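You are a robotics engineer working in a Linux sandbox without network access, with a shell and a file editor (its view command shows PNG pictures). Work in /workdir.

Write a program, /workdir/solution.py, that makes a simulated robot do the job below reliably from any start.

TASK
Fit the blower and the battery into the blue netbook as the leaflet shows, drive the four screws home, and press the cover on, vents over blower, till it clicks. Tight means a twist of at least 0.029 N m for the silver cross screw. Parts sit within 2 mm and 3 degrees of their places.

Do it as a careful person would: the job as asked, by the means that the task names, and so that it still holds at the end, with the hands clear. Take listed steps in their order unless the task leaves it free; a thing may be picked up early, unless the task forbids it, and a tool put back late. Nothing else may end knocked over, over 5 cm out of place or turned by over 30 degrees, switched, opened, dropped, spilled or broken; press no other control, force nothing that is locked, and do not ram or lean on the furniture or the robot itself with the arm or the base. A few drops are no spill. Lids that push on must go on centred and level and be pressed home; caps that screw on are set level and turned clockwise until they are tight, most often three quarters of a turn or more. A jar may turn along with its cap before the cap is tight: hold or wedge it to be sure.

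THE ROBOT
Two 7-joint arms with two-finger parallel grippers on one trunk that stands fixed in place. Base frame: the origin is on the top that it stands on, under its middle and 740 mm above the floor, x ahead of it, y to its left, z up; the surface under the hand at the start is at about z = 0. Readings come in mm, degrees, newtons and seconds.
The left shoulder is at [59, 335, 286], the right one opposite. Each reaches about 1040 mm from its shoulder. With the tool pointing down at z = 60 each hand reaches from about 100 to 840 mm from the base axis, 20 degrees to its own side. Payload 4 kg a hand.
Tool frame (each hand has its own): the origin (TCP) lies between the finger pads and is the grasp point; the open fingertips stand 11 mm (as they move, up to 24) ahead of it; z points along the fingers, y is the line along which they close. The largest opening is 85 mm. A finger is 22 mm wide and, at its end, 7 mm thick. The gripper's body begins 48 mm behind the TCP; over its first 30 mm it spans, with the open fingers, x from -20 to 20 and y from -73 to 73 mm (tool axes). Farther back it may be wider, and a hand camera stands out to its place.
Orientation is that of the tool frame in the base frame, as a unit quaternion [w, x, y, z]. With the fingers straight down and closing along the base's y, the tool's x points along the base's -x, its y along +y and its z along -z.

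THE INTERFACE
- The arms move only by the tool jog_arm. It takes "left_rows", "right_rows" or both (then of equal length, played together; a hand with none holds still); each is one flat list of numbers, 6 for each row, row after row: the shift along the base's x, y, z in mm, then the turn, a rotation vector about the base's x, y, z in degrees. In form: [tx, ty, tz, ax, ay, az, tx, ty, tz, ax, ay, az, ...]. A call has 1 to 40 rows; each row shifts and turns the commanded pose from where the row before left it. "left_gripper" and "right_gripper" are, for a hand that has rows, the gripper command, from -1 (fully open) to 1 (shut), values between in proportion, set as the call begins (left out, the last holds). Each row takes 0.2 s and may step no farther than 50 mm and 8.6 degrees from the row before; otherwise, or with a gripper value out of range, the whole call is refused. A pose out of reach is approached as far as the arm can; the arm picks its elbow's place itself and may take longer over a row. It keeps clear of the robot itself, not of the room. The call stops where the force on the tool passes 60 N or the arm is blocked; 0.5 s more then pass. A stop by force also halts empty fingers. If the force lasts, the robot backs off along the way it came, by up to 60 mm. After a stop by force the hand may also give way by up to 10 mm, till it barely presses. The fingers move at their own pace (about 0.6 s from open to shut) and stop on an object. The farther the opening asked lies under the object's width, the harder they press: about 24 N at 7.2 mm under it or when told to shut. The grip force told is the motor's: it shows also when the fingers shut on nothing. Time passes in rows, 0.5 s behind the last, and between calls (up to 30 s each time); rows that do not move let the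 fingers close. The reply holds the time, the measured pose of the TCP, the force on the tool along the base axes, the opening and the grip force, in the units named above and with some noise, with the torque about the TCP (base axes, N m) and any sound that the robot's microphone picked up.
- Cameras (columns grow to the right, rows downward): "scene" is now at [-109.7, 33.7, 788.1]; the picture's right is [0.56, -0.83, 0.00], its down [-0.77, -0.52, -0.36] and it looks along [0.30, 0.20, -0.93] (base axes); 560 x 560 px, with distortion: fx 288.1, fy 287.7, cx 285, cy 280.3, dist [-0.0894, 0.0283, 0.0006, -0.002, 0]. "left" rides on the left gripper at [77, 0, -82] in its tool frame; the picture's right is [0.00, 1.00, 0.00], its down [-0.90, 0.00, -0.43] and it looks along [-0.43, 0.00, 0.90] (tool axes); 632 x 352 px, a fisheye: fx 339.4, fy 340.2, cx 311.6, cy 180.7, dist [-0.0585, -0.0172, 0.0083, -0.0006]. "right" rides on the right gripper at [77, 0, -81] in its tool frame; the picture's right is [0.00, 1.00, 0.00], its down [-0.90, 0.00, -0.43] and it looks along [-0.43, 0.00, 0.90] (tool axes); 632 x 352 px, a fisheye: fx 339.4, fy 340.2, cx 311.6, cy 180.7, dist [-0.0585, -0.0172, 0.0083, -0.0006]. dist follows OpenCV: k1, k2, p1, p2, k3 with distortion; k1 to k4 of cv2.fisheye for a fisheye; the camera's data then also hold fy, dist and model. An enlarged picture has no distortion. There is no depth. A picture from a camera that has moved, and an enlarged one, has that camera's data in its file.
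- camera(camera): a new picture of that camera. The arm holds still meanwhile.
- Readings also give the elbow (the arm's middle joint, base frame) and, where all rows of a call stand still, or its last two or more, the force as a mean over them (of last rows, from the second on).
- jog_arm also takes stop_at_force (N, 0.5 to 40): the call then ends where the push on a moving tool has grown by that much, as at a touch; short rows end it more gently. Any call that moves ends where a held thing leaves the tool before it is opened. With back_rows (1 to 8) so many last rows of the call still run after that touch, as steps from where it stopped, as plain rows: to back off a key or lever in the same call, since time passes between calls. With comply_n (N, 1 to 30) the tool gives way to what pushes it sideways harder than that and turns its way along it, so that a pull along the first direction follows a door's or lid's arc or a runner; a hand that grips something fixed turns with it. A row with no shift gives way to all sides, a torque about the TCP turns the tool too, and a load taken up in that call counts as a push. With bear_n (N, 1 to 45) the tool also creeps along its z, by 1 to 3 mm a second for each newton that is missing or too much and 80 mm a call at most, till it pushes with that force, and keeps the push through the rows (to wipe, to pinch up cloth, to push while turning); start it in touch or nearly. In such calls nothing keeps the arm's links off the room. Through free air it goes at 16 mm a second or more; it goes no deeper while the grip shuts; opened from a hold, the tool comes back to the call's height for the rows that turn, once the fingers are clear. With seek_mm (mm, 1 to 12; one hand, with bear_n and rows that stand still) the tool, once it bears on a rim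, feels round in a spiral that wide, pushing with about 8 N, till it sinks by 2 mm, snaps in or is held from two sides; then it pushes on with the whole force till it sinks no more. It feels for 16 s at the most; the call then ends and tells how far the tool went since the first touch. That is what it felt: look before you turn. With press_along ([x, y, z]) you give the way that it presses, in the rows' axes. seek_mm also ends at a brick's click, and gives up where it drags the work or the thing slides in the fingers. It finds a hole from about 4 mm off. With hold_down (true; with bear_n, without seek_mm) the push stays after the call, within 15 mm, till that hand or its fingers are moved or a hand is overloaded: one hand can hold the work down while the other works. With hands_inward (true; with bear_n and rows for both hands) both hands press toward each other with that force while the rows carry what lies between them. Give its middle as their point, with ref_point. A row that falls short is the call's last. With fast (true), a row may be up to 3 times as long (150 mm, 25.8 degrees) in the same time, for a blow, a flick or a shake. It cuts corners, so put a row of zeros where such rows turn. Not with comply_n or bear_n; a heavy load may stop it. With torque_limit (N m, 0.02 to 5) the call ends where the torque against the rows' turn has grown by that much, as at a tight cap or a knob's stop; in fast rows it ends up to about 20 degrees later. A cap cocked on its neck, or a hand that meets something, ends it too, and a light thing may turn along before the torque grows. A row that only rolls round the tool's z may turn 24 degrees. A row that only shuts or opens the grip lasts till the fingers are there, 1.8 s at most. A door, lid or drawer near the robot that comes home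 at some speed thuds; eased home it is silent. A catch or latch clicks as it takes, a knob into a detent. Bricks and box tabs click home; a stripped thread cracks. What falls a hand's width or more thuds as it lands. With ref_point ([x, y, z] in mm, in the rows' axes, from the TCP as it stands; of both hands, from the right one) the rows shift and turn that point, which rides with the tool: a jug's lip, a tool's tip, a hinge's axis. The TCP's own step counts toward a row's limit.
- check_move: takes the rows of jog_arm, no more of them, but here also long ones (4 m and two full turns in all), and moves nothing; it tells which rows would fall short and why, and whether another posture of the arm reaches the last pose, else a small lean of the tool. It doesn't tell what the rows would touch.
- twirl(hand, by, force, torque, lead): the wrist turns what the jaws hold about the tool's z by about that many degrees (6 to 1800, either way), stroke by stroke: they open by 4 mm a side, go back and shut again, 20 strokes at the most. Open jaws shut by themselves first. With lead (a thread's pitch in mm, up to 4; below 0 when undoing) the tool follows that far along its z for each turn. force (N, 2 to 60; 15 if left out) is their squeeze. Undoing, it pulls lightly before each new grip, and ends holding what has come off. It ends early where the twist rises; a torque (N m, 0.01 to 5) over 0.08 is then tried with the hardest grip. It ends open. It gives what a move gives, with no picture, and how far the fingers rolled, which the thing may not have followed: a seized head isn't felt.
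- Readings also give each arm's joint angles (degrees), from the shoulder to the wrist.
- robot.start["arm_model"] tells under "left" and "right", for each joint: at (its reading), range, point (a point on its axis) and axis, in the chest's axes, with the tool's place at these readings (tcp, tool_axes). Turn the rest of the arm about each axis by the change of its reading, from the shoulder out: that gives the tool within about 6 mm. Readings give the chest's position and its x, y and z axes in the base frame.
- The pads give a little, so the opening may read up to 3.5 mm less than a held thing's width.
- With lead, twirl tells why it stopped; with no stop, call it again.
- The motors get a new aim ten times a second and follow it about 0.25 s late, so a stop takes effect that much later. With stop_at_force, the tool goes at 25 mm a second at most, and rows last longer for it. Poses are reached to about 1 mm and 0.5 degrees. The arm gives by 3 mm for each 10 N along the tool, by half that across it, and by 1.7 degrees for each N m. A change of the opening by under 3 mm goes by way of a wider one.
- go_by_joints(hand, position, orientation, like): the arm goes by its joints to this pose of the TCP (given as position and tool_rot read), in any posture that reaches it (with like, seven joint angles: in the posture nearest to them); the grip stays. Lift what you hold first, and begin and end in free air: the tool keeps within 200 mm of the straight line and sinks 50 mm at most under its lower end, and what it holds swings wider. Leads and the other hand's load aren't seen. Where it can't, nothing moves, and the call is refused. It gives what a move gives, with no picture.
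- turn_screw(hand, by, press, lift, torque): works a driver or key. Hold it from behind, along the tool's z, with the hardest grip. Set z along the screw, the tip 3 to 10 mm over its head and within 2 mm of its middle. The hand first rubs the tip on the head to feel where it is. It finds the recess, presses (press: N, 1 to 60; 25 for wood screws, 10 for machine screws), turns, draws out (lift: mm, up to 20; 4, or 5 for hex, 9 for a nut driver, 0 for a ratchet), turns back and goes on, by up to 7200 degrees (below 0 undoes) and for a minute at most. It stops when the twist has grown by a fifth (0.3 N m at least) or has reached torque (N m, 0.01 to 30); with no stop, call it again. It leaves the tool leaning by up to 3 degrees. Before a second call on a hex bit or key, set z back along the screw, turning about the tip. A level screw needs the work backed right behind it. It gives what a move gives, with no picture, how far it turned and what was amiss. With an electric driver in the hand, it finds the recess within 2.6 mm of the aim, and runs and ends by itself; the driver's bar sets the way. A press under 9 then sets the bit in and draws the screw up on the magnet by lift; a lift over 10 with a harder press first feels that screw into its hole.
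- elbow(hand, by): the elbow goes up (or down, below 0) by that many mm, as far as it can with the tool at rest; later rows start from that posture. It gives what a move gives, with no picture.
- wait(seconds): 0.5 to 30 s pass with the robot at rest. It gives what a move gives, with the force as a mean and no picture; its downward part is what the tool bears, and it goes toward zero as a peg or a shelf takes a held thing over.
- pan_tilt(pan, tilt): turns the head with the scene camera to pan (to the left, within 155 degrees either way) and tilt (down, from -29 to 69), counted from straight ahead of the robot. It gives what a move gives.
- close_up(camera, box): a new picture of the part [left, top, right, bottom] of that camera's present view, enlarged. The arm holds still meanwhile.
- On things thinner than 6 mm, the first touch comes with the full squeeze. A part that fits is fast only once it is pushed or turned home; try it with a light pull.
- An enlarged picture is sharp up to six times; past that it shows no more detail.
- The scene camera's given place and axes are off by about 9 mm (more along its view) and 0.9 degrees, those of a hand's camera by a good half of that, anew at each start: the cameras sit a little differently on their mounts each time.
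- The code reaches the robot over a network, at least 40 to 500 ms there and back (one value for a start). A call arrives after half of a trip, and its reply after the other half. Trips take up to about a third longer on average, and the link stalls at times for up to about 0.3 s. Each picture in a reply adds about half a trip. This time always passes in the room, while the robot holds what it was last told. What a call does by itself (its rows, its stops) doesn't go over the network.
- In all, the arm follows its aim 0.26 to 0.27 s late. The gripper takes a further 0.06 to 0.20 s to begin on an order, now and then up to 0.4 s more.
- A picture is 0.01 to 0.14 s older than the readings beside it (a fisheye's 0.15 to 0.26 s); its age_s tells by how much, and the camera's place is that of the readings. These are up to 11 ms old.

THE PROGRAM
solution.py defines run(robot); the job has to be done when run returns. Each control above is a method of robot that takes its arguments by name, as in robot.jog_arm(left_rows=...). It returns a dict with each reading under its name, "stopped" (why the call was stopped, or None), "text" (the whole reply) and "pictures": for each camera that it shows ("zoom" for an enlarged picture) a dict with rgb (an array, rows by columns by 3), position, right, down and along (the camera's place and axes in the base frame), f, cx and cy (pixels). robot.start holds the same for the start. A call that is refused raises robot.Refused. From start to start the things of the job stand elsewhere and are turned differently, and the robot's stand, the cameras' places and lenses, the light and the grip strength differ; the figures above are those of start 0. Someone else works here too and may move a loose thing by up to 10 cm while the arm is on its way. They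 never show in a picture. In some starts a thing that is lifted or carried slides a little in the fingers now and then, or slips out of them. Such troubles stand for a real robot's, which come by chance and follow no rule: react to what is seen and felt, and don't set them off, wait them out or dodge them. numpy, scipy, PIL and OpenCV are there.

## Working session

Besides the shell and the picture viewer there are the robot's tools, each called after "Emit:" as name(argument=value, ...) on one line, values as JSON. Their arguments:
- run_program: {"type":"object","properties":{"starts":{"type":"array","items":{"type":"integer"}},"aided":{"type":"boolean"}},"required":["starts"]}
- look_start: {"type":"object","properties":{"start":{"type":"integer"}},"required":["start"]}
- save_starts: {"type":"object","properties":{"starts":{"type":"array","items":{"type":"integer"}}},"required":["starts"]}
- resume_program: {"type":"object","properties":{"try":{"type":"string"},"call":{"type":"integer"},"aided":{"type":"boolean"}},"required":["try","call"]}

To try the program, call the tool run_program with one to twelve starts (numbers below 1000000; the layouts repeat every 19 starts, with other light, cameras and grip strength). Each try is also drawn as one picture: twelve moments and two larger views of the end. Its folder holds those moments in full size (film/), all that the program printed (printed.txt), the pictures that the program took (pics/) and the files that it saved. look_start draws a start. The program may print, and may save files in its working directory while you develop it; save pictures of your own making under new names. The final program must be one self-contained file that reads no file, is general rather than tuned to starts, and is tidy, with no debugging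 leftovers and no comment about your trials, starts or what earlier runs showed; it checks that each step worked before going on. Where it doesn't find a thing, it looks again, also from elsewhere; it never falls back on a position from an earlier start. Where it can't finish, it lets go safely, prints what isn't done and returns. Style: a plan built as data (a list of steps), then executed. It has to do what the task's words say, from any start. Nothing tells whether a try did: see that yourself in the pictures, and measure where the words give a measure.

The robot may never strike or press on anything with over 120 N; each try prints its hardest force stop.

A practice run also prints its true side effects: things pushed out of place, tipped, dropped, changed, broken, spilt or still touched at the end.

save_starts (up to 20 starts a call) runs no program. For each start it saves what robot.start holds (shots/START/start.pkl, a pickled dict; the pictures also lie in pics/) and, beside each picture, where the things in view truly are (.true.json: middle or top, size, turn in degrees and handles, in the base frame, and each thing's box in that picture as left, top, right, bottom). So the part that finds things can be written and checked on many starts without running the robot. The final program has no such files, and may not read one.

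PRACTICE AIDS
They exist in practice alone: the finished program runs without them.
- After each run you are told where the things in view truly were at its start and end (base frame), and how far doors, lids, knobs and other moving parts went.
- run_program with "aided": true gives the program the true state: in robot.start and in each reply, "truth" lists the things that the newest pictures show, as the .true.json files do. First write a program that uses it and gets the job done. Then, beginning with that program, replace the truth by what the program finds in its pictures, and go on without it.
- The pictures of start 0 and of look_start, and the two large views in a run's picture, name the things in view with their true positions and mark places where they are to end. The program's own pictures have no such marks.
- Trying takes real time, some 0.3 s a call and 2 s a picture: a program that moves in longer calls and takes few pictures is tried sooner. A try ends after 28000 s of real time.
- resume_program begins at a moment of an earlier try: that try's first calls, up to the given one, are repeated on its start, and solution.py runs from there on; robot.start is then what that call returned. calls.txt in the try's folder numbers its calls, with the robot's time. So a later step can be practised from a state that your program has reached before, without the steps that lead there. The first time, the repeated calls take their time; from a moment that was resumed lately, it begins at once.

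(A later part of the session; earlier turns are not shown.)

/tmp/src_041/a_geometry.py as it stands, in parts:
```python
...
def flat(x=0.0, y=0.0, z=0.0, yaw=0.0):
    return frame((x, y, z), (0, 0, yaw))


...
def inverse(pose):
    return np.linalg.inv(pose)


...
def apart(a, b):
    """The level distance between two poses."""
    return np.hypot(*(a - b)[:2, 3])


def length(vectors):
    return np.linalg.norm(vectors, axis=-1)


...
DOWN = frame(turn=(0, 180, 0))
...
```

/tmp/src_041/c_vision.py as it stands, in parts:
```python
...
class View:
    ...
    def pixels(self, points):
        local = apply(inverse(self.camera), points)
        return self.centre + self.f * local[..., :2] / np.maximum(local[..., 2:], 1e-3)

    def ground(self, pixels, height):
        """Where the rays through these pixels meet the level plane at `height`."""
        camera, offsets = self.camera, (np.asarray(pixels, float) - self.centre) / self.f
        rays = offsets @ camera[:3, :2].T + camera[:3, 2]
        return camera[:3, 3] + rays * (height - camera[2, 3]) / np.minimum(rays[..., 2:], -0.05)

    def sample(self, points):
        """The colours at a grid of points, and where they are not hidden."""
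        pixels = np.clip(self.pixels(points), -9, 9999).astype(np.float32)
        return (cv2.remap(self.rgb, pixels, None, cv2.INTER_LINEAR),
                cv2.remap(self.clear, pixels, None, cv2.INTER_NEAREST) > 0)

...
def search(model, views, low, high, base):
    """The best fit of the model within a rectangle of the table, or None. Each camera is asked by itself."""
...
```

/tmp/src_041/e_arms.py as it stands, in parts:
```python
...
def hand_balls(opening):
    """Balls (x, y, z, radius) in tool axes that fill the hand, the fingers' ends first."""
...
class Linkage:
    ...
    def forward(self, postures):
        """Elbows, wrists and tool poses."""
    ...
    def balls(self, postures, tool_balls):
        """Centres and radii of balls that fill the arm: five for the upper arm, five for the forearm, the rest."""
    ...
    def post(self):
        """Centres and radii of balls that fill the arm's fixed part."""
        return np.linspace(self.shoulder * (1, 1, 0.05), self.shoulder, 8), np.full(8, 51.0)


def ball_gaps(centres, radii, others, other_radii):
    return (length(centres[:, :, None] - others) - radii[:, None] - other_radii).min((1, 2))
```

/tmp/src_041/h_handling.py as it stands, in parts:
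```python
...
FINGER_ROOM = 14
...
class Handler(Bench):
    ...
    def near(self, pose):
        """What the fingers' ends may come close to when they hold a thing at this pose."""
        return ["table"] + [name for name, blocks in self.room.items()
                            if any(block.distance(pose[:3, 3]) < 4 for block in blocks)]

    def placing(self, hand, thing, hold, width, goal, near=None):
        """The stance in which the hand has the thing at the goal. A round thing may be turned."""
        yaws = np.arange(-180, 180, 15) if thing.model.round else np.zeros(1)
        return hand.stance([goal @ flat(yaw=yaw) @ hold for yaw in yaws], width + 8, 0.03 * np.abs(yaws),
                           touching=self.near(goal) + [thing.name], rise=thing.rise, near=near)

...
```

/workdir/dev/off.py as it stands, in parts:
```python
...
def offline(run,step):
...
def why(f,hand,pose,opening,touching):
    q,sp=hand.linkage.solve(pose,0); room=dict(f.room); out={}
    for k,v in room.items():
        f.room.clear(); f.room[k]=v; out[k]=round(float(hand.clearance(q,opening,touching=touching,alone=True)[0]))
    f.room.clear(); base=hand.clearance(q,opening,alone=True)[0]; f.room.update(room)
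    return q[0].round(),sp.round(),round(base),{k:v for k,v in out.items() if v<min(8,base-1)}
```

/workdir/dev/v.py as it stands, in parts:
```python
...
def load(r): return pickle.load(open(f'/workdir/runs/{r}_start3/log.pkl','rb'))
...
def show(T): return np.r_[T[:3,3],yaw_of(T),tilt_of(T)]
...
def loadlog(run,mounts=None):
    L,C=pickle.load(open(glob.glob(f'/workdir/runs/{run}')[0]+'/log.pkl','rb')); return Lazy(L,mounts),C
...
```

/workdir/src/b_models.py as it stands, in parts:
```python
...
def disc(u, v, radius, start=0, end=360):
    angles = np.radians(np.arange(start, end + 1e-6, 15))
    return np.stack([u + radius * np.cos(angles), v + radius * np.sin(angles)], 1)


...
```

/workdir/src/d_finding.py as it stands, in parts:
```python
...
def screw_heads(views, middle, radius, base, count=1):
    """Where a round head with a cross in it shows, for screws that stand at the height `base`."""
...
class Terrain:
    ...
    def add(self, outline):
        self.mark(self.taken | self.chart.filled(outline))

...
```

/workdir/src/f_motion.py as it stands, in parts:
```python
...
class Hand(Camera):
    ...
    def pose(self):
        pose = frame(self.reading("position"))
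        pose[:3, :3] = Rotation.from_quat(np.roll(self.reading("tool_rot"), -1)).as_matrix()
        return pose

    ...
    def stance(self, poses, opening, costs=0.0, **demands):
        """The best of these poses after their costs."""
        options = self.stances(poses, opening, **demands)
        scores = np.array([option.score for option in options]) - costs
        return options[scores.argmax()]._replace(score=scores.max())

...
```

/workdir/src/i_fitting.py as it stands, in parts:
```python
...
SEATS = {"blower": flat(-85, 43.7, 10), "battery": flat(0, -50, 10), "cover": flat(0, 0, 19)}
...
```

```bash
cd /workdir/runs; for r in 044_start111 044_start118; do echo == $r; grep -n -E "best_grasp battery|REFUSED|TROUBLE|take battery|use |hold battery|feel" $r/trace.txt | cut -c1-230 | head -16; done; cat ../dev/mock.py; cat ../dev/data.py; ls ../shots | tr '\n' ' '; ls 044_start111
```

```text
== 044_start111
8:[58 p26 t104]   use right -> right
19:[58 p26 t104]   best_grasp battery -> Grasp(right [0.0, 0.0, 21.8, 0.0, 0.0] [67.0, 45.0, 0.0, 95.0, 0.0, 40.0, 114.0] -11)
20:[58 p26 t104]   use right -> right
24:[61 p27 t140]   best_grasp battery -> Grasp(right [0.0, -0.0, 21.8, -0.0, 0.0] [67.0, 45.0, 0.0, 95.0, 0.0, 40.0, 114.0] -11)
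25:[61 p27 t140]   best_grasp battery -> Grasp(right [0.0, -0.0, 21.8, -0.0, 0.0] [67.0, 45.0, 0.0, 95.0, 0.0, 40.0, 114.0] -11)
30:[68 p28 t164]   hold battery [0.3, -0.1, 22.2, 179.9, 179.8] -> None
31:[69 p28 t165]   take battery -> True
32:[69 p28 t165] TROUBLE the battery can't be brought to its place as it is held
33:[70 p28 t167] TROUBLE Trouble("the battery can't be brought to its place as it is held")
37:[73 p28 t171]   use right -> right
50:[102 p33 t225]   use right -> right
62:[129 p38 t274]   use right -> right
77:[154 p43 t325]   use right -> right
88:[170 p45 t355] TROUBLE Trouble("the screwdriver can't be brought to its place as it is held")
== 044_start118
8:[58 p26 t73]   use right -> right
19:[58 p26 t73]   best_grasp battery -> Grasp(right [0.0, 0.0, 21.8, -0.0, 0.0] [67.0, 44.0, 0.0, 97.0, 0.0, 39.0, 115.0] -10)
20:[58 p26 t73]   use right -> right
24:[61 p27 t106]   best_grasp battery -> Grasp(right [0.0, 0.0, 21.8, -0.0, 0.0] [67.0, 44.0, 0.0, 97.0, 0.0, 39.0, 115.0] -10)
25:[61 p27 t106]   best_grasp battery -> Grasp(right [0.0, 0.0, 21.8, -0.0, 0.0] [67.0, 44.0, 0.0, 97.0, 0.0, 39.0, 115.0] -10)
30:[68 p28 t126]   hold battery [0.3, -0.3, 21.6, -179.9, 179.8] -> None
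31:[69 p28 t127]   take battery -> True
32:[71 p28 t139]    !! REFUSED go_by_joints go_by_joints was refused: it found no way there; nothing moved right from [71.0, 52.0, -3.0, 66.0, 2.0, 62.0, 61.0] to [80.0, 66.0, 0.0, 36.0, 0.0, 79.0, 10.0] [185.0, 350.0, 87.0]
33:[72 p28 t141]    !! REFUSED go_by_joints go_by_joints was refused: it found no way there; nothing moved right from [75.0, 59.0, -1.0, 50.0, 1.0, 71.0, 36.0] to [80.0, 66.0, 0.0, 36.0, 0.0, 79.0, 10.0] [185.0, 350.0, 87.0]
34:[73 p28 t143]    !! REFUSED go_by_joints go_by_joints was refused: it found no way there; nothing moved right from [78.0, 62.0, 1.0, 43.0, -1.0, 75.0, 24.0] to [80.0, 66.0, 0.0, 36.0, 0.0, 79.0, 10.0] [185.0, 350.0, 87.0]
35:[74 p28 t144]    !! REFUSED go_by_joints go_by_joints was refused: it found no way there; nothing moved right from [80.0, 66.0, 3.0, 36.0, -3.0, 79.0, 12.0] to [80.0, 67.0, 0.0, 38.0, 0.0, 76.0, 10.0] [185.0, 350.0, 62.0]
36:[75 p28 t145] TROUBLE the right arm can't get to [185. 350.  62.]
37:[77 p28 t148]    !! REFUSED go_by_joints go_by_joints was refused: it found no way there; nothing moved right from [76.0, 78.0, 3.0, 10.0, -3.0, 92.0, 14.0] to [74.0, 83.0, 3.0, 0.0, -7.0, 101.0, 15.0] [237.0, 374.0, 65.0]
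38:[78 p28 t150]    !! REFUSED go_by_joints go_by_joints was refused: it found no way there; nothing moved right from [75.0, 81.0, 2.0, 4.0, -4.0, 96.0, 15.0] to [74.0, 83.0, 2.0, 0.0, -6.0, 101.0, 15.0] [237.0, 375.0, 65.0]
39:[79 p28 t150] TROUBLE Trouble("the right arm can't get to [237. 375.  65.]")
44:[82 p28 t154]   use right -> right
"""kinematic mock of the robot, for planning tests"""
import numpy as np
from scipy.spatial.transform import Rotation
from data import survey
import pickle,glob
class Mock:
    class Refused(Exception): pass
    def __init__(s,n,S):
        L,r,st,T=survey(n); s.S=S; s.start=dict(st,truth=T); s.now=dict(st)
        p=pickle.load(open(f'/workdir/shots/{n}/start.pkl','rb')); s.start['pictures']=p['pictures']; s.L=L
        s.link={h:S.Linkage(st['arm_model'][h],np.array(st['chest position'])) for h in('left','right')}
    def rep(s,**k): return dict(s.now,stopped=None,text='',**k)
    def go_by_joints(s,hand,position,orientation,like):
        s.now['t']+=1+np.abs(np.subtract(like,s.now[hand+'_joint angles'])).max()/20
        s.now.update({hand+'_position':position,hand+'_tool_rot':orientation,hand+'_joint angles':like}); return s.rep()
    def wait(s,seconds): return s.rep()
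    def pan_tilt(s,**k): return s.rep()
    def camera(s,camera): return dict(text='',pictures={'scene':[p for p in s.L if p['tag']=='all'][0]})
    def close_up(s,camera,box): return dict(text='',pictures={'zoom':[p for p in s.L if p['tag']=='tile'][0]})
import glob,pickle,json,numpy as np
def survey(s):
    d=[x for x in glob.glob(f'/workdir/runs/02[345]_start{s}')][0]
    L,r,st=pickle.load(open(d+'/log.pkl','rb'))
    T=[]
    for src in [st.get('truth') or []]+[p.get('truth') or [] for p in L]:
        for t in src:
            if not any(t['name']==u['name'] and np.linalg.norm(np.subtract(t['centre'],u['centre']))<4 for u in T): T.append(t)
    return L,r,st,T
0 1 10 11 12 13 14 15 16 17 18 2 3 4 5 6 7 8 9 calls.txt
film
film.png
log.pkl
pics
printed.txt
solution.py
states.pkl
trace.txt
```

```bash
cd /workdir/dev; cat > b1.py <<'E'
from off import *
for run in ('038_start111','038_start118'):
    f=offline(run,1)
    print(run,'netbook',show(f.netbook.pose),'battery',show(f.battery.pose))
    goal=f.netbook.pose@SEATS['battery']
    for side in ('right','left'):
      hand=f.hands[side]
      for cost,width,poses,spare in f.battery.holds:
        h=poses[0]
        a=hand.stance(f.battery.pose@np.array(poses),width+FINGER_ROOM,touching=f.near(f.battery.pose)+['battery'],rise=30)
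        b=f.placing(hand,f.battery,h,width,goal)
        if a.score>-500 or b.score>-500: print(side,show(h@inverse(DOWN)).round(),np.round(h[0,2],2),spare,round(a.score),round(b.score),why(f,hand,goal@h,60,['table','netbook','battery']), why(f,hand,f.battery.pose@h,66,f.near(f.battery.pose)+['battery']))
E
python3 b1.py; python3 - <<'E'
from data import *
import pickle,json
for n in range(19):
    T=json.load(open(glob.glob(f'/workdir/shots/{n}/pics/*scene.true.json')[0]))
    T=T if isinstance(T,list) else T.get('things',T)
    print(n,[(t['name'].split()[-1][:7],np.round(t.get('centre',t.get('middle'))[:2]).astype(int).tolist()) for t in T if any(k in t['name'] for k in ('blue netbook','battery','screwdriver'))])
E
```

```text
038_start111 netbook [234.94 349.77   0.   -89.9    0.  ] battery [256.26 129.27  12.     0.95   0.  ]
right [-0.  0. 22.  0.  0.] 0.0 False 29 -10 (array([80., 69.,  0., 39.,  0., 72., 11.]), array([31.]), -3, {}) (array([ 67.,  45.,   0.,  95.,   0.,  40., 114.]), array([61.]), 136, {})
right [  0.  -0.  22. 180.   0.] -0.0 False 31 -13 (array([  80.,   69.,    0.,   39.,   -0.,   72., -169.]), array([6.]), -3, {}) (array([ 67.,  45.,   0.,  95.,  -0.,  40., -66.]), array([77.]), 162, {})
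right [-4.  0. 23.  0. 10.] 0.17 False 30 -1000 (array([ 80.,  86.,   0.,   0.,   2., 104.,  10.]), array([-8.]), -5, {}) (array([73., 43.,  0., 99., 17., 35., 94.]), array([81.]), 118, {})
right [  4.  -0.  23. 180.  10.] -0.17 False 32 -1000 (array([  79.,   60.,    0.,   61.,   -3.,   50., -167.]), array([8.]), -5, {}) (array([ 61.,  48.,   0.,  89., -12.,  49., -52.]), array([68.]), 171, {})
right [ 4.  0. 23.  0. 10.] -0.17 False 30 -1000 (array([79., 60.,  0., 61., -3., 50., 13.]), array([53.]), -5, {}) (array([ 61.,  48.,   0.,  89., -12.,  49., 128.]), array([47.]), 148, {})
right [ -4.   0.  23. 180.  10.] 0.17 False 32 -1000 (array([  80.,   86.,    0.,    0.,    2.,  104., -170.]), array([-8.]), -5, {}) (array([ 73.,  43.,   0.,  99.,  17.,  35., -86.]), array([82.]), 138, {})
right [-7.  0. 24.  0. 20.] 0.34 False 31 -1000 (array([ 81.,  87.,   0.,   0.,   3., 113.,  10.]), array([-8.]), -13, {}) (array([ 80.,  44.,   0., 103.,  36.,  35.,  71.]), array([82.]), 105, {})
right [  7.  -0.  24. 180.  20.] -0.34 False 31 -1000 (array([  78.,   54.,    0.,   76.,   -9.,   30., -161.]), array([14.]), -5, {}) (array([ 56.,  52.,   0.,  83., -19.,  59., -43.]), array([58.]), 180, {})
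right [ 7.  0. 24.  0. 20.] -0.34 False 29 -1000 (array([78., 54.,  0., 76., -9., 30., 19.]), array([68.]), -5, {}) (array([ 56.,  52.,   0.,  83., -19.,  59., 137.]), array([38.]), 162, {})
right [ -7.   0.  24. 180.  20.] 0.34 False 33 -1000 (array([  81.,   87.,    0.,    0.,    3.,  113., -170.]), array([-8.]), -13, {}) (array([  80.,   44.,    0.,  103.,   36.,   35., -109.]), array([66.]), 110, {})
right [-10.   0.  25.   0.  30.] 0.5 True 30 -1000 (array([ 82.,  89.,   0.,   0.,   5., 121.,  10.]), array([-8.]), -14, {}) (array([ 86.,  46.,   0., 104.,  52.,  39.,  51.]), array([78.]), 94, {})
right [ 10.  -0.  25. 180.  30.] -0.5 True 30 -1000 (array([  76.,   52.,    0.,   89.,  -35.,   12., -134.]), array([41.]), -2, {}) (array([ 52.,  57.,   0.,  75., -24.,  70., -38.]), array([47.]), 184, {})
right [10.  0. 25.  0. 30.] -0.5 True 28 -1000 (array([ 76.,  52.,   0.,  89., -35.,  12.,  46.]), array([74.]), -2, {}) (array([ 52.,  57.,   0.,  75., -24.,  70., 142.]), array([33.]), 176, {})
right [-10.   0.  25. 180.  30.] 0.5 True 31 -1000 (array([  82.,   89.,    0.,    0.,    5.,  121., -170.]), array([-8.]), -14, {}) (array([  86.,   46.,    0.,  104.,   52.,   39., -129.]), array([46.]), 94, {})
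right [-13.   0.  24.   0.  40.] 0.64 True 21 -1000 (array([ 82.,  91.,   0.,   0.,   7., 129.,  10.]), array([-12.]), -19, {}) (array([ 92.,  50.,   0., 105.,  62.,  47.,  36.]), array([70.]), 91, {})
right [ 13.  -0.  24. 180.  40.] -0.64 True 21 -1000 (array([ 75.,  52.,   0.,  99.,  45., -14., 148.]), array([27.]), -1, {'netbook': -4}) (array([ 49.,  63.,   0.,  67., -29.,  81., -35.]), array([36.]), 186, {})
right [13.  0. 24.  0. 40.] -0.64 True 25 -7 (array([ 75.,  52.,   0.,  99.,  45., -14., -32.]), array([74.]), -1, {}) (array([ 49.,  63.,   0.,  67., -29.,  81., 145.]), array([30.]), 186, {})
right [-13.   0.  24. 180.  40.] 0.64 True 27 -1000 (array([  82.,   91.,    0.,    0.,    7.,  129., -170.]), array([-12.]), -19, {}) (array([  92.,   50.,    0.,  105.,   62.,   47., -144.]), array([31.]), 92, {})
left [-0.  0. 22.  0.  0.] 0.0 False 27 -1000 (array([ -9.,  33.,   0., 166.,  -0., -19., -81.]), array([-84.]), -10, {}) (array([ 46.,  30.,   0., 137.,  -0.,  13., 133.]), array([32.]), 125, {})
left [  0.  -0.  22. 180.   0.] -0.0 False 30 -1000 (array([ -9.,  33.,   0., 166.,   0., -19.,  99.]), array([-84.]), -10, {}) (array([ 46.,  30.,   0., 137.,   0.,  13., -47.]), array([32.]), 125, {})
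left [-4.  0. 23.  0. 10.] 0.17 False 23 -1000 (array([ -32.,   32.,    0.,  162.,   45.,  -12., -103.]), array([-68.]), 11, {}) (array([ 55.,  29.,   0., 144.,  81.,   8.,  43.]), array([6.]), 98, {})
left [  4.  -0.  23. 180.  10.] -0.17 False 31 -1000 (array([ 17.,  34.,   0., 165., -30., -19., 102.]), array([-82.]), -7, {}) (array([ 38.,  33.,   0., 130., -14.,  26., -26.]), array([61.]), 155, {})
left [ 4.  0. 23.  0. 10.] -0.17 False 28 -1000 (array([ 17.,  34.,   0., 165., -30., -19., -78.]), array([-82.]), -7, {}) (array([ 38.,  33.,   0., 130., -14.,  26., 154.]), array([21.]), 155, {})
left [ -4.   0.  23. 180.  10.] 0.17 False 25 -1000 (array([-32.,  32.,   0., 162.,  45., -12.,  77.]), array([-68.]), 11, {}) (array([  55.,   29.,    0.,  144.,   81.,    8., -137.]), array([6.]), 98, {})
left [  7.  -0.  24. 180.  20.] -0.34 False 31 -1000 (array([ 37.,  36.,   0., 161., -74., -17., 125.]), array([-64.]), 10, {}) (array([ 33.,  37.,   0., 122., -17.,  39., -18.]), array([78.]), 176, {})
left [ 7.  0. 24.  0. 20.] -0.34 False 27 -1000 (array([ 37.,  36.,   0., 161., -74., -17., -55.]), array([-64.]), 10, {}) (array([ 33.,  37.,   0., 122., -17.,  39., 162.]), array([13.]), 176, {})
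left [ 10.  -0.  25. 180.  30.] -0.5 True 29 -1000 (array([ 49.,  40.,   0., 155.,  66.,  21., -28.]), array([-38.]), 13, {}) (array([ 29.,  43.,   0., 114., -18.,  51., -15.]), array([66.]), 198, {})
left [10.  0. 25.  0. 30.] -0.5 True 25 -1000 (array([ 49.,  40.,   0., 155.,  66.,  21., 152.]), array([-38.]), 13, {}) (array([ 29.,  43.,   0., 114., -18.,  51., 165.]), array([10.]), 191, {})
left [ 13.  -0.  24. 180.  40.] -0.64 True 20 -1000 (array([ 57.,  46.,   0., 147.,  46.,  29., -15.]), array([-10.]), 14, {'netbook': -4}) (array([ 26.,  50.,   0., 105., -19.,  63., -12.]), array([54.]), 201, {})
left [13.  0. 24.  0. 40.] -0.64 True 23 -1000 (array([ 57.,  46.,   0., 147.,  46.,  29., 165.]), array([-10.]), 14, {}) (array([ 26.,  50.,   0., 105., -19.,  63., 168.]), array([7.]), 201, {})
left [-13.   0.  24. 180.  40.] 0.64 True -1000 17 (array([ -62.,   45.,    0.,  141.,  -32.,   35., -175.]), array([0.]), 30, {}) (array([ 94.,  48.,   0., 152., -72., -42., -30.]), array([-28.]), 62, {})
038_start118 netbook [234.74 349.92   0.   -89.78   0.  ] battery [253.87 118.99  12.     1.94   0.  ]
right [-0.  0. 22.  0.  0.] 0.0 False 29 -11 (array([80., 69.,  0., 39., -0., 72., 11.]), array([31.]), -3, {}) (array([ 67.,  44.,   0.,  97.,   0.,  39., 115.]), array([60.]), 143, {})
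right [  0.  -0.  22. 180.   0.] -0.0 False 31 -13 (array([  80.,   69.,    0.,   39.,    0.,   72., -169.]), array([6.]), -3, {}) (array([ 67.,  44.,   0.,  97.,  -0.,  39., -65.]), array([78.]), 166, {})
right [-4.  0. 23.  0. 10.] 0.17 False 31 -1000 (array([ 80.,  86.,   0.,   0.,   2., 104.,  10.]), array([-8.]), -5, {}) (array([ 73.,  43.,   0., 102.,  17.,  34.,  95.]), array([80.]), 127, {})
right [  4.  -0.  23. 180.  10.] -0.17 False 32 -1000 (array([  79.,   60.,    0.,   61.,   -3.,   50., -167.]), array([8.]), -5, {}) (array([ 61.,  47.,   0.,  91., -12.,  48., -51.]), array([69.]), 175, {})
right [ 4.  0. 23.  0. 10.] -0.17 False 30 -1000 (array([79., 60.,  0., 61., -3., 50., 13.]), array([53.]), -5, {}) (array([ 61.,  47.,   0.,  91., -12.,  48., 129.]), array([46.]), 157, {})
right [ -4.   0.  23. 180.  10.] 0.17 False 32 -1000 (array([  80.,   86.,    0.,    0.,    2.,  104., -170.]), array([-8.]), -5, {}) (array([ 73.,  43.,   0., 102.,  17.,  34., -85.]), array([83.]), 146, {})
right [-7.  0. 24.  0. 20.] 0.34 False 31 -1000 (array([ 81.,  87.,   0.,   0.,   3., 113.,  10.]), array([-8.]), -13, {}) (array([ 80.,  43.,   0., 105.,  38.,  33.,  70.]), array([83.]), 115, {})
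right [  7.  -0.  24. 180.  20.] -0.34 False 31 -1000 (array([  78.,   54.,    0.,   76.,   -9.,   30., -161.]), array([14.]), -5, {}) (array([ 56.,  51.,   0.,  85., -19.,  58., -42.]), array([59.]), 184, {})
right [ 7.  0. 24.  0. 20.] -0.34 False 29 -1000 (array([78., 54.,  0., 76., -9., 30., 19.]), array([68.]), -5, {}) (array([ 56.,  51.,   0.,  85., -19.,  58., 138.]), array([37.]), 169, {})
right [ -7.   0.  24. 180.  20.] 0.34 False 33 -1000 (array([  81.,   87.,    0.,    0.,    3.,  113., -170.]), array([-8.]), -13, {}) (array([  80.,   43.,    0.,  105.,   38.,   33., -110.]), array([65.]), 120, {})
right [-10.   0.  25.   0.  30.] 0.5 True 30 -1000 (array([ 82.,  89.,   0.,   0.,   5., 121.,  10.]), array([-8.]), -14, {}) (array([ 86.,  45.,   0., 107.,  54.,  38.,  49.]), array([79.]), 106, {})
right [ 10.  -0.  25. 180.  30.] -0.5 True 30 -1000 (array([  76.,   52.,    0.,   89.,  -35.,   12., -134.]), array([41.]), -2, {}) (array([ 52.,  56.,   0.,  77., -24.,  69., -37.]), array([48.]), 189, {})
right [10.  0. 25.  0. 30.] -0.5 True 28 -1000 (array([ 76.,  52.,   0.,  89., -35.,  12.,  46.]), array([74.]), -2, {}) (array([ 52.,  56.,   0.,  77., -24.,  69., 143.]), array([32.]), 183, {})
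right [-10.   0.  25. 180.  30.] 0.5 True 31 -1000 (array([  82.,   89.,    0.,    0.,    5.,  121., -170.]), array([-8.]), -14, {}) (array([  86.,   45.,    0.,  107.,   54.,   38., -131.]), array([44.]), 106, {})
right [-13.   0.  24.   0.  40.] 0.64 True 21 -1000 (array([ 82.,  91.,   0.,   0.,   7., 129.,  10.]), array([-12.]), -20, {}) (array([ 92.,  49.,   0., 108.,  64.,  45.,  34.]), array([72.]), 103, {})
right [ 13.  -0.  24. 180.  40.] -0.64 True 21 -1000 (array([ 75.,  52.,   0.,  99.,  45., -14., 148.]), array([27.]), -1, {'netbook': -4}) (array([ 48.,  63.,   0.,  68., -28.,  80., -34.]), array([37.]), 190, {})
right [13.  0. 24.  0. 40.] -0.64 True 25 -7 (array([ 75.,  52.,   0.,  99.,  45., -14., -32.]), array([74.]), -1, {}) (array([ 48.,  63.,   0.,  68., -28.,  80., 146.]), array([29.]), 190, {})
right [-13.   0.  24. 180.  40.] 0.64 True 27 -1000 (array([  82.,   91.,    0.,    0.,    7.,  129., -170.]), array([-12.]), -20, {}) (array([  92.,   49.,    0.,  108.,   64.,   45., -146.]), array([29.]), 106, {})
left [-0.  0. 22.  0.  0.] 0.0 False 27 -1000 (array([ -9.,  33.,   0., 166.,   0., -19., -81.]), array([-85.]), -10, {}) (array([ 47.,  30.,   0., 136.,   0.,  14., 131.]), array([36.]), 130, {})
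left [  0.  -0.  22. 180.   0.] -0.0 False 31 -1000 (array([ -9.,  33.,   0., 166.,  -0., -19.,  99.]), array([-85.]), -10, {}) (array([ 47.,  30.,   0., 136.,  -0.,  14., -49.]), array([36.]), 130, {})
left [-4.  0. 23.  0. 10.] 0.17 False 29 -1000 (array([ -32.,   32.,    0.,  162.,   45.,  -12., -102.]), array([-68.]), 11, {}) (array([ 57.,  30.,   0., 142.,  71.,   9.,  50.]), array([11.]), 104, {})
left [  4.  -0.  23. 180.  10.] -0.17 False 31 -1000 (array([ 17.,  34.,   0., 165., -31., -19., 102.]), array([-82.]), -7, {}) (array([ 40.,  33.,   0., 129., -15.,  26., -28.]), array([64.]), 158, {})
left [ 4.  0. 23.  0. 10.] -0.17 False 28 -1000 (array([ 17.,  34.,   0., 165., -31., -19., -78.]), array([-82.]), -7, {}) (array([ 40.,  33.,   0., 129., -15.,  26., 152.]), array([23.]), 158, {})
left [ -4.   0.  23. 180.  10.] 0.17 False 31 -1000 (array([-32.,  32.,   0., 162.,  45., -12.,  78.]), array([-68.]), 11, {}) (array([  57.,   30.,    0.,  142.,   71.,    9., -130.]), array([11.]), 104, {})
left [  7.  -0.  24. 180.  20.] -0.34 False 31 -1000 (array([ 37.,  36.,   0., 161., -74., -17., 125.]), array([-64.]), 10, {}) (array([ 34.,  37.,   0., 121., -19.,  39., -20.]), array([78.]), 178, {})
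left [ 7.  0. 24.  0. 20.] -0.34 False 27 -1000 (array([ 37.,  36.,   0., 161., -74., -17., -55.]), array([-64.]), 10, {}) (array([ 34.,  37.,   0., 121., -19.,  39., 160.]), array([15.]), 178, {})
left [ 10.  -0.  25. 180.  30.] -0.5 True 29 -1000 (array([ 49.,  40.,   0., 154.,  66.,  21., -28.]), array([-38.]), 13, {}) (array([ 30.,  43.,   0., 113., -20.,  51., -16.]), array([66.]), 199, {})
left [10.  0. 25.  0. 30.] -0.5 True 24 -1000 (array([ 49.,  40.,   0., 154.,  66.,  21., 152.]), array([-38.]), 13, {}) (array([ 30.,  43.,   0., 113., -20.,  51., 164.]), array([11.]), 198, {})
left [ 13.  -0.  24. 180.  40.] -0.64 True 20 -1000 (array([ 57.,  46.,   0., 147.,  45.,  29., -15.]), array([-9.]), 14, {'netbook': -4}) (array([ 27.,  50.,   0., 105., -20.,  63., -13.]), array([54.]), 205, {})
left [13.  0. 24.  0. 40.] -0.64 True 23 -1000 (array([ 57.,  46.,   0., 147.,  45.,  29., 165.]), array([-9.]), 14, {}) (array([ 27.,  50.,   0., 105., -20.,  63., 167.]), array([8.]), 205, {})
left [-13.   0.  24. 180.  40.] 0.64 True -1000 17 (array([ -62.,   45.,    0.,  141.,  -33.,   35., -175.]), array([0.]), 29, {}) (array([ 95.,  47.,   0., 149., -78., -41., -25.]), array([-18.]), 73, {})
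0 [('battery', [306, -5]), ('cover', [177, 556]), ('screwdr', [488, -17]), ('rest', [306, -12]), ('foot', [487, -17]), ('netbook', [285, 200])]
1 [('battery', [290, 42]), ('cover', [225, 583]), ('screwdr', [357, -46]), ('foot', [356, -46]), ('rest', [290, 35]), ('netbook', [285, 250])]
2 [('battery', [222, 42]), ('cover', [198, 558]), ('screwdr', [333, -89]), ('foot', [332, -89]), ('rest', [221, 35]), ('netbook', [235, 250])]
3 [('battery', [242, -154]), ('cover', [371, 415]), ('screwdr', [322, -265]), ('foot', [322, -265]), ('netbook', [235, 50])]
4 [('battery', [253, 126]), ('cover', [169, 724]), ('screwdr', [348, 27]), ('foot', [347, 27]), ('rest', [253, 119]), ('netbook', [235, 350])]
5 [('battery', [240, -58]), ('cover', [216, 556]), ('screwdr', [362, -186]), ('rest', [240, -65]), ('netbook', [235, 150]), ('foot', [361, -186])]
6 [('battery', [250, 78]), ('cover', [105, 659]), ('screwdr', [336, -53]), ('foot', [335, -53]), ('rest', [250, 71]), ('netbook', [235, 300])]
7 [('battery', [292, 101]), ('cover', [150, 629]), ('screwdr', [382, -16]), ('foot', [381, -16]), ('rest', [292, 94]), ('netbook', [285, 300])]
8 [('battery', [288, 90]), ('cover', [212, 687]), ('screwdr', [485, -5]), ('foot', [484, -5]), ('rest', [287, 83]), ('netbook', [285, 300])]
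9 [('battery', [290, -208]), ('cover', [317, 408]), ('screwdr', [384, -334]), ('foot', [383, -334]), ('rest', [290, -215]), ('netbook', [285, 0])]
10 [('battery', [310, -14]), ('cover', [288, 483]), ('screwdr', [392, -143]), ('foot', [391, -143]), ('rest', [310, -21]), ('netbook', [285, 200])]
11 [('battery', [220, -21]), ('cover', [284, 574]), ('screwdr', [403, -119]), ('foot', [403, -119]), ('rest', [220, -28]), ('netbook', [235, 200])]
12 [('battery', [271, -13]), ('cover', [260, 551]), ('screwdr', [379, -148]), ('rest', [271, -20]), ('foot', [379, -148]), ('netbook', [285, 200])]
13 [('battery', [240, -258]), ('cover', [300, 289]), ('screwdr', [351, -342]), ('netbook', [235, -50]), ('foot', [350, -342]), ('rest', [240, -265])]
14 [('battery', [301, -16]), ('cover', [240, 584]), ('screwdr', [312, -106]), ('rest', [301, -23]), ('foot', [311, -106]), ('netbook', [285, 200])]
15 [('battery', [238, 230]), ('cover', [99, 770]), ('screwdr', [381, 130]), ('foot', [380, 130]), ('rest', [238, 223])]
16 [('battery', [256, 136]), ('cover', [197, 723]), ('screwdr', [353, 35]), ('foot', [353, 36]), ('rest', [256, 129]), ('netbook', [235, 350])]
17 [('battery', [290, 42]), ('cover', [179, 594]), ('screwdr', [333, -49]), ('foot', [332, -49]), ('rest', [290, 35]), ('netbook', [285, 250])]
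18 [('battery', [240, 142]), ('cover', [86, 682]), ('screwdr', [441, 132]), ('foot', [440, 132]), ('rest', [240, 135]), ('netbook', [235, 350])]
```

```bash
cd /workdir/dev; cat > b2.py <<'E'
from off import *
import re
f=offline('038_start111',1)
rows=[]
for run in sorted(glob.glob('/workdir/runs/03[5-8]_*')+glob.glob('/workdir/runs/044_*')):
    try: L,C=pickle.load(open(run+'/log.pkl','rb'))
    except Exception: continue
    del L
    def gap(side,q,op):
        h=f.hands[side]; o=f.hands['left' if side=='right' else 'right']
        c,r=h.linkage.balls(q,hand_balls(op)); p,pr=o.linkage.post()
        T=h.linkage.forward(q)[2][0]
        line=np.linspace(T[:3,3]-T[:3,2]*0,T[:3,3]-T[:3,2]*200,21)
        return ball_gaps(c,r,p,pr)[0], length(line[:,:2]-p[0,:2]).min(), length(T[:2,3]-p[0,:2])
    for c,a,r,t in C:
        if c=='go_by_joints':
            g=gap(a['hand'],r[a['hand']+'_joint angles'],r[a['hand']+'_opening'])
            if g[0]<40: rows.append((*g,'ok',run[-12:],np.round(a['position']).tolist(),np.round(r[a['hand']+'_joint angles']).tolist(),r[a['hand']+'_opening']))
    for l in open(run+'/trace.txt'):
        m=re.search(r'REFUSED.* (left|right) from (\[.*?\]) to (\[.*?\]) (\[.*?\])',l)
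        if m:
            g=gap(m[1],eval(m[3]),52)
            if g[0]<60: rows.append((*g,'REFUSED',run[-12:],m[4],m[3]))
seen=set()
for r in sorted(rows,key=lambda r:r[0]):
    k=(round(r[0]),r[3],r[4])
    if k not in seen: seen.add(k); print(np.round(r[:3]),*r[3:])
E
python3 b2.py | head -50; sed -n 1,60p ../runs/044_start118/calls.txt | tail -3 | cut -c1-300
```

```text
[  8. 120. 120.] REFUSED 044_start118 [185.0, 350.0, 62.0] [80.0, 67.0, 0.0, 38.0, 0.0, 76.0, 10.0]
[  9. 120. 120.] REFUSED 044_start118 [185.0, 350.0, 87.0] [80.0, 66.0, 0.0, 36.0, 0.0, 79.0, 10.0]
[ 17. 128. 129.] ok 044_start118 [187.0, 348.0, 115.0] [80.0, 64.0, 3.0, 34.0, -2.0, 82.0, 12.0] 51.8
[ 19. 156. 156.] ok 038_start102 [-72.0, -243.0, 153.0] [80.0, 45.0, -45.0, 85.0, 46.0, 54.0, -79.0] 58.2
[ 23. 130. 130.] ok 038_start101 [184.0, 292.0, 64.0] [77.0, 47.0, 0.0, 87.0, -10.0, 28.0, 22.0] 66.6
[24. 94. 94.] ok 038_start102 [143.0, 286.0, 33.0] [68.0, 57.0, -0.0, 76.0, -40.0, 50.0, -70.0] 21.4
[ 24. 130. 130.] ok 038_start101 [184.0, 291.0, 33.0] [76.0, 50.0, -1.0, 88.0, -11.0, 23.0, 23.0] 66.7
[ 25. 131. 131.] ok 038_start101 [184.0, 293.0, 33.0] [75.0, 50.0, -2.0, 88.0, -10.0, 23.0, 23.0] 66.3
[25. 96. 96.] ok 038_start102 [143.0, 286.0, 58.0] [68.0, 54.0, 0.0, 76.0, -39.0, 52.0, -72.0] 7.2
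[ 26. 130. 130.] ok 038_start101 [183.0, 293.0, 68.0] [76.0, 46.0, -1.0, 88.0, -10.0, 26.0, 22.0] 61.3
[ 26. 161. 166.] ok 044_start105 [177.0, 214.0, 101.0] [76.0, 52.0, 0.0, 65.0, -3.0, 74.0, 104.0] 7.0
[ 27. 171. 187.] ok 038_start103 [232.0, 263.0, 246.0] [77.0, 46.0, 2.0, 48.0, 3.0, 86.0, 88.0] 7.3
[ 27. 161. 167.] ok 044_start105 [177.0, 214.0, 141.0] [77.0, 49.0, 2.0, 62.0, -4.0, 79.0, 105.0] 19.2
[27. 97. 97.] ok 038_start102 [145.0, 285.0, 82.0] [68.0, 52.0, 1.0, 76.0, -38.0, 54.0, -74.0] 7.2
[ 27. 132. 132.] ok 038_start101 [185.0, 294.0, 65.0] [78.0, 47.0, 4.0, 88.0, -18.0, 27.0, -151.0] 61.2
[ 28. 149. 149.] ok 044_start116 [185.0, 251.0, 62.0] [77.0, 52.0, -1.0, 72.0, 1.0, 56.0, 12.0] 61.2
[ 28. 149. 149.] ok 038_start116 [185.0, 250.0, 62.0] [77.0, 52.0, -1.0, 72.0, 1.0, 56.0, 12.0] 51.8
[ 28. 129. 129.] ok 038_start101 [184.0, 294.0, 69.0] [76.0, 46.0, -0.0, 87.0, -10.0, 27.0, 22.0] 51.9
[ 29. 109. 109.] ok 038_start101 [66.0, 220.0, 108.0] [95.0, 38.0, -5.0, 97.0, 32.0, 38.0, 102.0] 7.2
[ 29. 149. 149.] ok 044_start116 [185.0, 251.0, 32.0] [77.0, 54.0, -1.0, 73.0, 1.0, 53.0, 12.0] 52.3
[ 29. 150. 150.] ok 038_start116 [186.0, 250.0, 62.0] [77.0, 52.0, -2.0, 71.0, 1.0, 57.0, 12.0] 61.2
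[ 30. 131. 131.] ok 038_start101 [185.0, 293.0, 65.0] [77.0, 47.0, 1.0, 87.0, -12.0, 27.0, -156.0] 51.8
[ 30. 149. 149.] ok 038_start116 [185.0, 250.0, 43.0] [77.0, 54.0, -1.0, 72.0, 1.0, 55.0, 12.0] 51.8
[ 30. 125. 125.] ok 044_start111 [183.0, 320.0, 77.0] [71.0, 50.0, 0.0, 78.0, -31.0, 39.0, 72.0] 18.8
[ 31. 132. 132.] ok 038_start101 [185.0, 294.0, 68.0] [76.0, 46.0, -1.0, 87.0, -10.0, 27.0, 22.0] 52.2
[ 31. 121. 121.] ok 038_start102 [152.0, 254.0, 32.0] [77.0, 57.0, 1.0, 67.0, -11.0, 61.0, -56.0] 20.8
[ 32. 121. 121.] ok 038_start102 [152.0, 254.0, 57.0] [77.0, 55.0, 1.0, 66.0, -11.0, 64.0, -56.0] 20.8
[ 32. 112. 112.] ok 038_start101 [65.0, 218.0, 58.0] [97.0, 43.0, -2.0, 99.0, 36.0, 31.0, 96.0] 21.1
[ 33. 112. 112.] ok 038_start110 [171.0, 342.0, 56.0] [72.0, 58.0, 0.0, 64.0, -24.0, 51.0, -103.0] 7.2
[ 33. 131. 131.] ok 038_start101 [185.0, 293.0, 69.0] [76.0, 46.0, -1.0, 87.0, -10.0, 27.0, 22.0] 0.1
[ 34. 123. 123.] ok 038_start102 [154.0, 254.0, 83.0] [77.0, 54.0, 1.0, 65.0, -10.0, 67.0, -57.0] 7.3
[ 34. 132. 132.] ok 038_start101 [185.0, 293.0, 103.0] [76.0, 43.0, -0.0, 86.0, -9.0, 32.0, 21.0] 9.9
[ 34. 134. 169.] ok 044_start110 [185.0, 443.0, 34.0] [79.0, 67.0, -1.0, 46.0, -4.0, 47.0, 13.0] 52.2
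[ 34. 132. 169.] ok 038_start110 [185.0, 443.0, 65.0] [79.0, 65.0, -1.0, 45.0, -3.0, 50.0, 12.0] 52.3
[ 35. 129. 129.] ok 038_start106 [186.0, 306.0, 150.0] [75.0, 56.0, -1.0, 45.0, -6.0, 81.0, 23.0] 21.1
[ 35. 152. 217.] ok 044_start110 [235.0, 457.0, 139.0] [79.0, 66.0, -4.0, 29.0, 12.0, 64.0, 156.0] 85.3
[ 35. 152. 217.] ok 038_start110 [235.0, 457.0, 139.0] [79.0, 66.0, -4.0, 30.0, 12.0, 64.0, 156.0] 85.3
[ 35. 133. 133.] ok 038_start101 [169.0, 405.0, 107.0] [78.0, 71.0, 0.0, 22.0, -9.0, 82.0, -122.0] 7.1
[ 35. 146. 146.] ok 044_start118 [205.0, 330.0, 87.0] [78.0, 62.0, 1.0, 43.0, -1.0, 75.0, 24.0] 51.8
[ 36. 133. 133.] ok 038_start101 [167.0, 407.0, 55.0] [78.0, 73.0, 0.0, 26.0, -9.0, 76.0, -121.0] 7.1
[ 36. 130. 130.] ok 038_start106 [188.0, 306.0, 135.0] [73.0, 57.0, -7.0, 46.0, -2.0, 78.0, 22.0] 21.1
[ 36. 130. 130.] ok 038_start102 [57.0, -197.0, 168.0] [70.0, 28.0, -20.0, 104.0, 1.0, 30.0, -105.0] 58.2
[ 36. 166. 198.] ok 038_start111 [256.0, 352.0, 137.0] [77.0, 60.0, -2.0, 41.0, 10.0, 73.0, 130.0] 85.3
[ 36. 134. 170.] ok 038_start110 [186.0, 443.0, 64.0] [79.0, 65.0, -1.0, 45.0, -3.0, 50.0, 12.0] 61.1
[ 36. 166. 198.] ok 037_start111 [256.0, 352.0, 137.0] [77.0, 60.0, -2.0, 41.0, 9.0, 73.0, 130.0] 85.3
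[ 36. 134. 170.] ok 044_start110 [185.0, 443.0, 65.0] [79.0, 65.0, -1.0, 45.0, -4.0, 50.0, 13.0] 61.1
[ 36. 167. 199.] ok 044_start111 [256.0, 352.0, 137.0] [77.0, 60.0, -2.0, 40.0, 9.0, 73.0, 130.0] 85.3
[ 37. 134. 134.] ok 038_start101 [168.0, 408.0, 53.0] [78.0, 73.0, 1.0, 26.0, -10.0, 76.0, -121.0] 7.1
[ 37. 131. 131.] ok 038_start106 [188.0, 307.0, 134.0] [70.0, 58.0, -15.0, 45.0, 5.0, 79.0, 18.0] 21.1
[ 37. 134. 134.] ok 038_start110 [192.0, 313.0, 91.0] [68.0, 49.0, -3.0, 79.0, -28.0, 40.0, 70.0] 16.3
58 72.7 s close_up
59 105.2 s go_by_joints
60 106.2 s wait
```

```bash
cd /workdir/dev; cat > s6.py <<'E'
from v import *
# radial profiles of head-down screws, and lying-driver silhouettes
D=[]
for run in sorted(glob.glob('/workdir/runs/044_*')):
    run=run.split('/')[-1]; V,C=loadlog(run)
    for i,d in enumerate(V.L):
        if d['tag'].startswith('drop'):
            name='silver cross screw' if d['radius']<50 else 'green cross screwdriver'
            p=V.L[i-1]['point'] if d['radius']==45 else d['point']
            t=min([t for t in d['truth'] if t['name']==name],key=lambda t:length(np.array(t['centre'][:2])-p[:2]))
            D.append((run,i,d['radius'],t))
            if d['radius']==90: print(run,i,t)
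            if t['tilt']>170 and d['radius']<50:
                v=V[i]; c=np.array(t['centre']); base=c[2]-6
                H=screw_heads([v],c,16 if d['radius']==21 else 42,base,8); h=min(H,key=lambda h:apart(h.pose,flat(*c)))
                print(run,i,d['radius'],base,len(H),'ring %.2f cross %.2f'%(h.ring,h.cross),(h.pose[:2,3]-c[:2]).round(1))
                for z in (5,12):
                    rs=np.arange(0,4.6,0.3); g=np.stack([np.c_[disc(0,0,r),np.full(25,0)] for r in rs])
                    m=v.ground(v.pixels(h.pose[:3,3]+(0,0,12)),base+5); m[2]=base+z
                    print('   ',z,np.round(v.sample(g+m)[0].mean((1,2))).astype(int))
pickle.dump(D,open('drops.pkl','wb'))
E
python3 s6.py
```

```text
044_start104 92 {'name': 'green cross screwdriver', 'centre': [238.0, -188.0, 20.0], 'size': [21.0, 21.0, 128.0], 'yaw': -141.0, 'tilt': 96, 'foot_top_z': [-1.0, 41.0]}
044_start104 93 {'name': 'green cross screwdriver', 'centre': [238.0, -188.0, 20.0], 'size': [21.0, 21.0, 128.0], 'yaw': -141.0, 'tilt': 96, 'foot_top_z': [-1.0, 41.0]}
044_start105 38 21 10.0 1 ring 0.86 cross 0.15 [-0.1  0.3]
    5 [118 118 118 118 116  87  84  70  80  87  96 105  72  45  53  60]
    12 [119 119 119 119 120  73  84  74  83  91  99  91  54  49  57  65]
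044_start105 39 45 10.0 8 ring 0.82 cross 0.06 [-0.2 -0. ]
    5 [152 151 150 148 130 119 100  93 117 129 134 138 104  54  62  66]
    12 [153 153 152 151 147  94  90 120 123 130 139 105  72  60  64  70]
044_start105 57 {'name': 'green cross screwdriver', 'centre': [291.0, 94.0, 23.0], 'size': [21.0, 21.0, 128.0], 'yaw': 99.0, 'tilt': 90, 'foot_top_z': [13.0, 34.0]}
044_start105 58 {'name': 'green cross screwdriver', 'centre': [291.0, 94.0, 23.0], 'size': [21.0, 21.0, 128.0], 'yaw': 99.0, 'tilt': 90, 'foot_top_z': [13.0, 34.0]}
044_start106 53 {'name': 'green cross screwdriver', 'centre': [183.0, 214.0, 30.0], 'size': [21.0, 21.0, 128.0], 'yaw': -161.0, 'tilt': 90, 'foot_top_z': [20.0, 41.0]}
044_start106 54 {'name': 'green cross screwdriver', 'centre': [183.0, 214.0, 30.0], 'size': [21.0, 21.0, 128.0], 'yaw': -161.0, 'tilt': 90, 'foot_top_z': [20.0, 41.0]}
044_start108 49 21 0.0 1 ring 0.92 cross 0.05 [ 0.4 -0.5]
    5 [166 166 166 165 165  94  90 116 127 140 149 157 106  48  55  61]
    12 [165 165 165 165 163  82  95 112 134 146 152 136  73  52  59  64]
044_start108 50 45 0.0 3 ring 0.86 cross 0.09 [-0.7 -0. ]
    5 [167 164 145 137 135 130 119 117 113 118 129 134  97  55  54  59]
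    12 [168 168 167 168 160 102 102 120 118 100  95  91  87  81  76  67]
044_start108 105 {'name': 'green cross screwdriver', 'centre': [10.0, 97.0, 11.0], 'size': [21.0, 21.0, 128.0], 'yaw': 77.0, 'tilt': 90, 'foot_top_z': [-4.0, 26.0]}
044_start108 106 {'name': 'green cross screwdriver', 'centre': [10.0, 97.0, 11.0], 'size': [21.0, 21.0, 128.0], 'yaw': 77.0, 'tilt': 90, 'foot_top_z': [-4.0, 26.0]}
044_start110 46 21 10.0 1 ring 0.88 cross 0.05 [-0.8  0. ]
    5 [180 181 180 180 174 122  94 118 141 156 167 177 125  57  68  76]
    12 [180 181 180 180 171 100 100 125 146 160 170 175  61  64  73  80]
044_start110 47 45 10.0 8 ring 0.93 cross 0.13 [-1.6  0.2]
    5 [251 252 220 200 191 183 166 194 196 218 249 250 177  95  99 105]
    12 [251 252 252 252 244 129 142 205 212 181 188 178 167 156 142 115]
044_start110 157 {'name': 'green cross screwdriver', 'centre': [336.0, 106.0, 11.0], 'size': [21.0, 21.0, 128.0], 'yaw': 34.0, 'tilt': 90, 'foot_top_z': [-4.0, 26.0]}
044_start110 158 {'name': 'green cross screwdriver', 'centre': [336.0, 106.0, 11.0], 'size': [21.0, 21.0, 128.0], 'yaw': 34.0, 'tilt': 90, 'foot_top_z': [-4.0, 26.0]}
044_start116 136 {'name': 'green cross screwdriver', 'centre': [236.0, -35.0, 10.0], 'size': [21.0, 21.0, 128.0], 'yaw': 96.0, 'tilt': 87, 'foot_top_z': [-8.0, 28.0]}
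044_start116 137 {'name': 'green cross screwdriver', 'centre': [236.0, -35.0, 10.0], 'size': [21.0, 21.0, 128.0], 'yaw': 96.0, 'tilt': 87, 'foot_top_z': [-8.0, 28.0]}
044_start118 31 21 10.0 2 ring 0.89 cross 0.13 [ 0.9 -0.9]
    5 [150 150 151 151 150 110 116  99  96 108 121 136 104  44  56  65]
    12 [149 150 151 152 151 105 120  86 101 113 125 136  60  50  61  71]
044_start118 32 45 10.0 8 ring 0.74 cross 0.15 [1.3 0.2]
    5 [140 140 150 148 146 142 136 135 135 137 137 138 108  69  69  76]
    12 [167 168 169 167 157 151 144 133 117 110 108 107 107 107 106 100]
044_start118 89 {'name': 'green cross screwdriver', 'centre': [110.0, 265.0, 11.0], 'size': [21.0, 21.0, 128.0], 'yaw': 72.0, 'tilt': 90, 'foot_top_z': [0.0, 21.0]}
044_start118 90 {'name': 'green cross screwdriver', 'centre': [110.0, 265.0, 11.0], 'size': [21.0, 21.0, 128.0], 'yaw': 72.0, 'tilt': 90, 'foot_top_z': [0.0, 21.0]}
```

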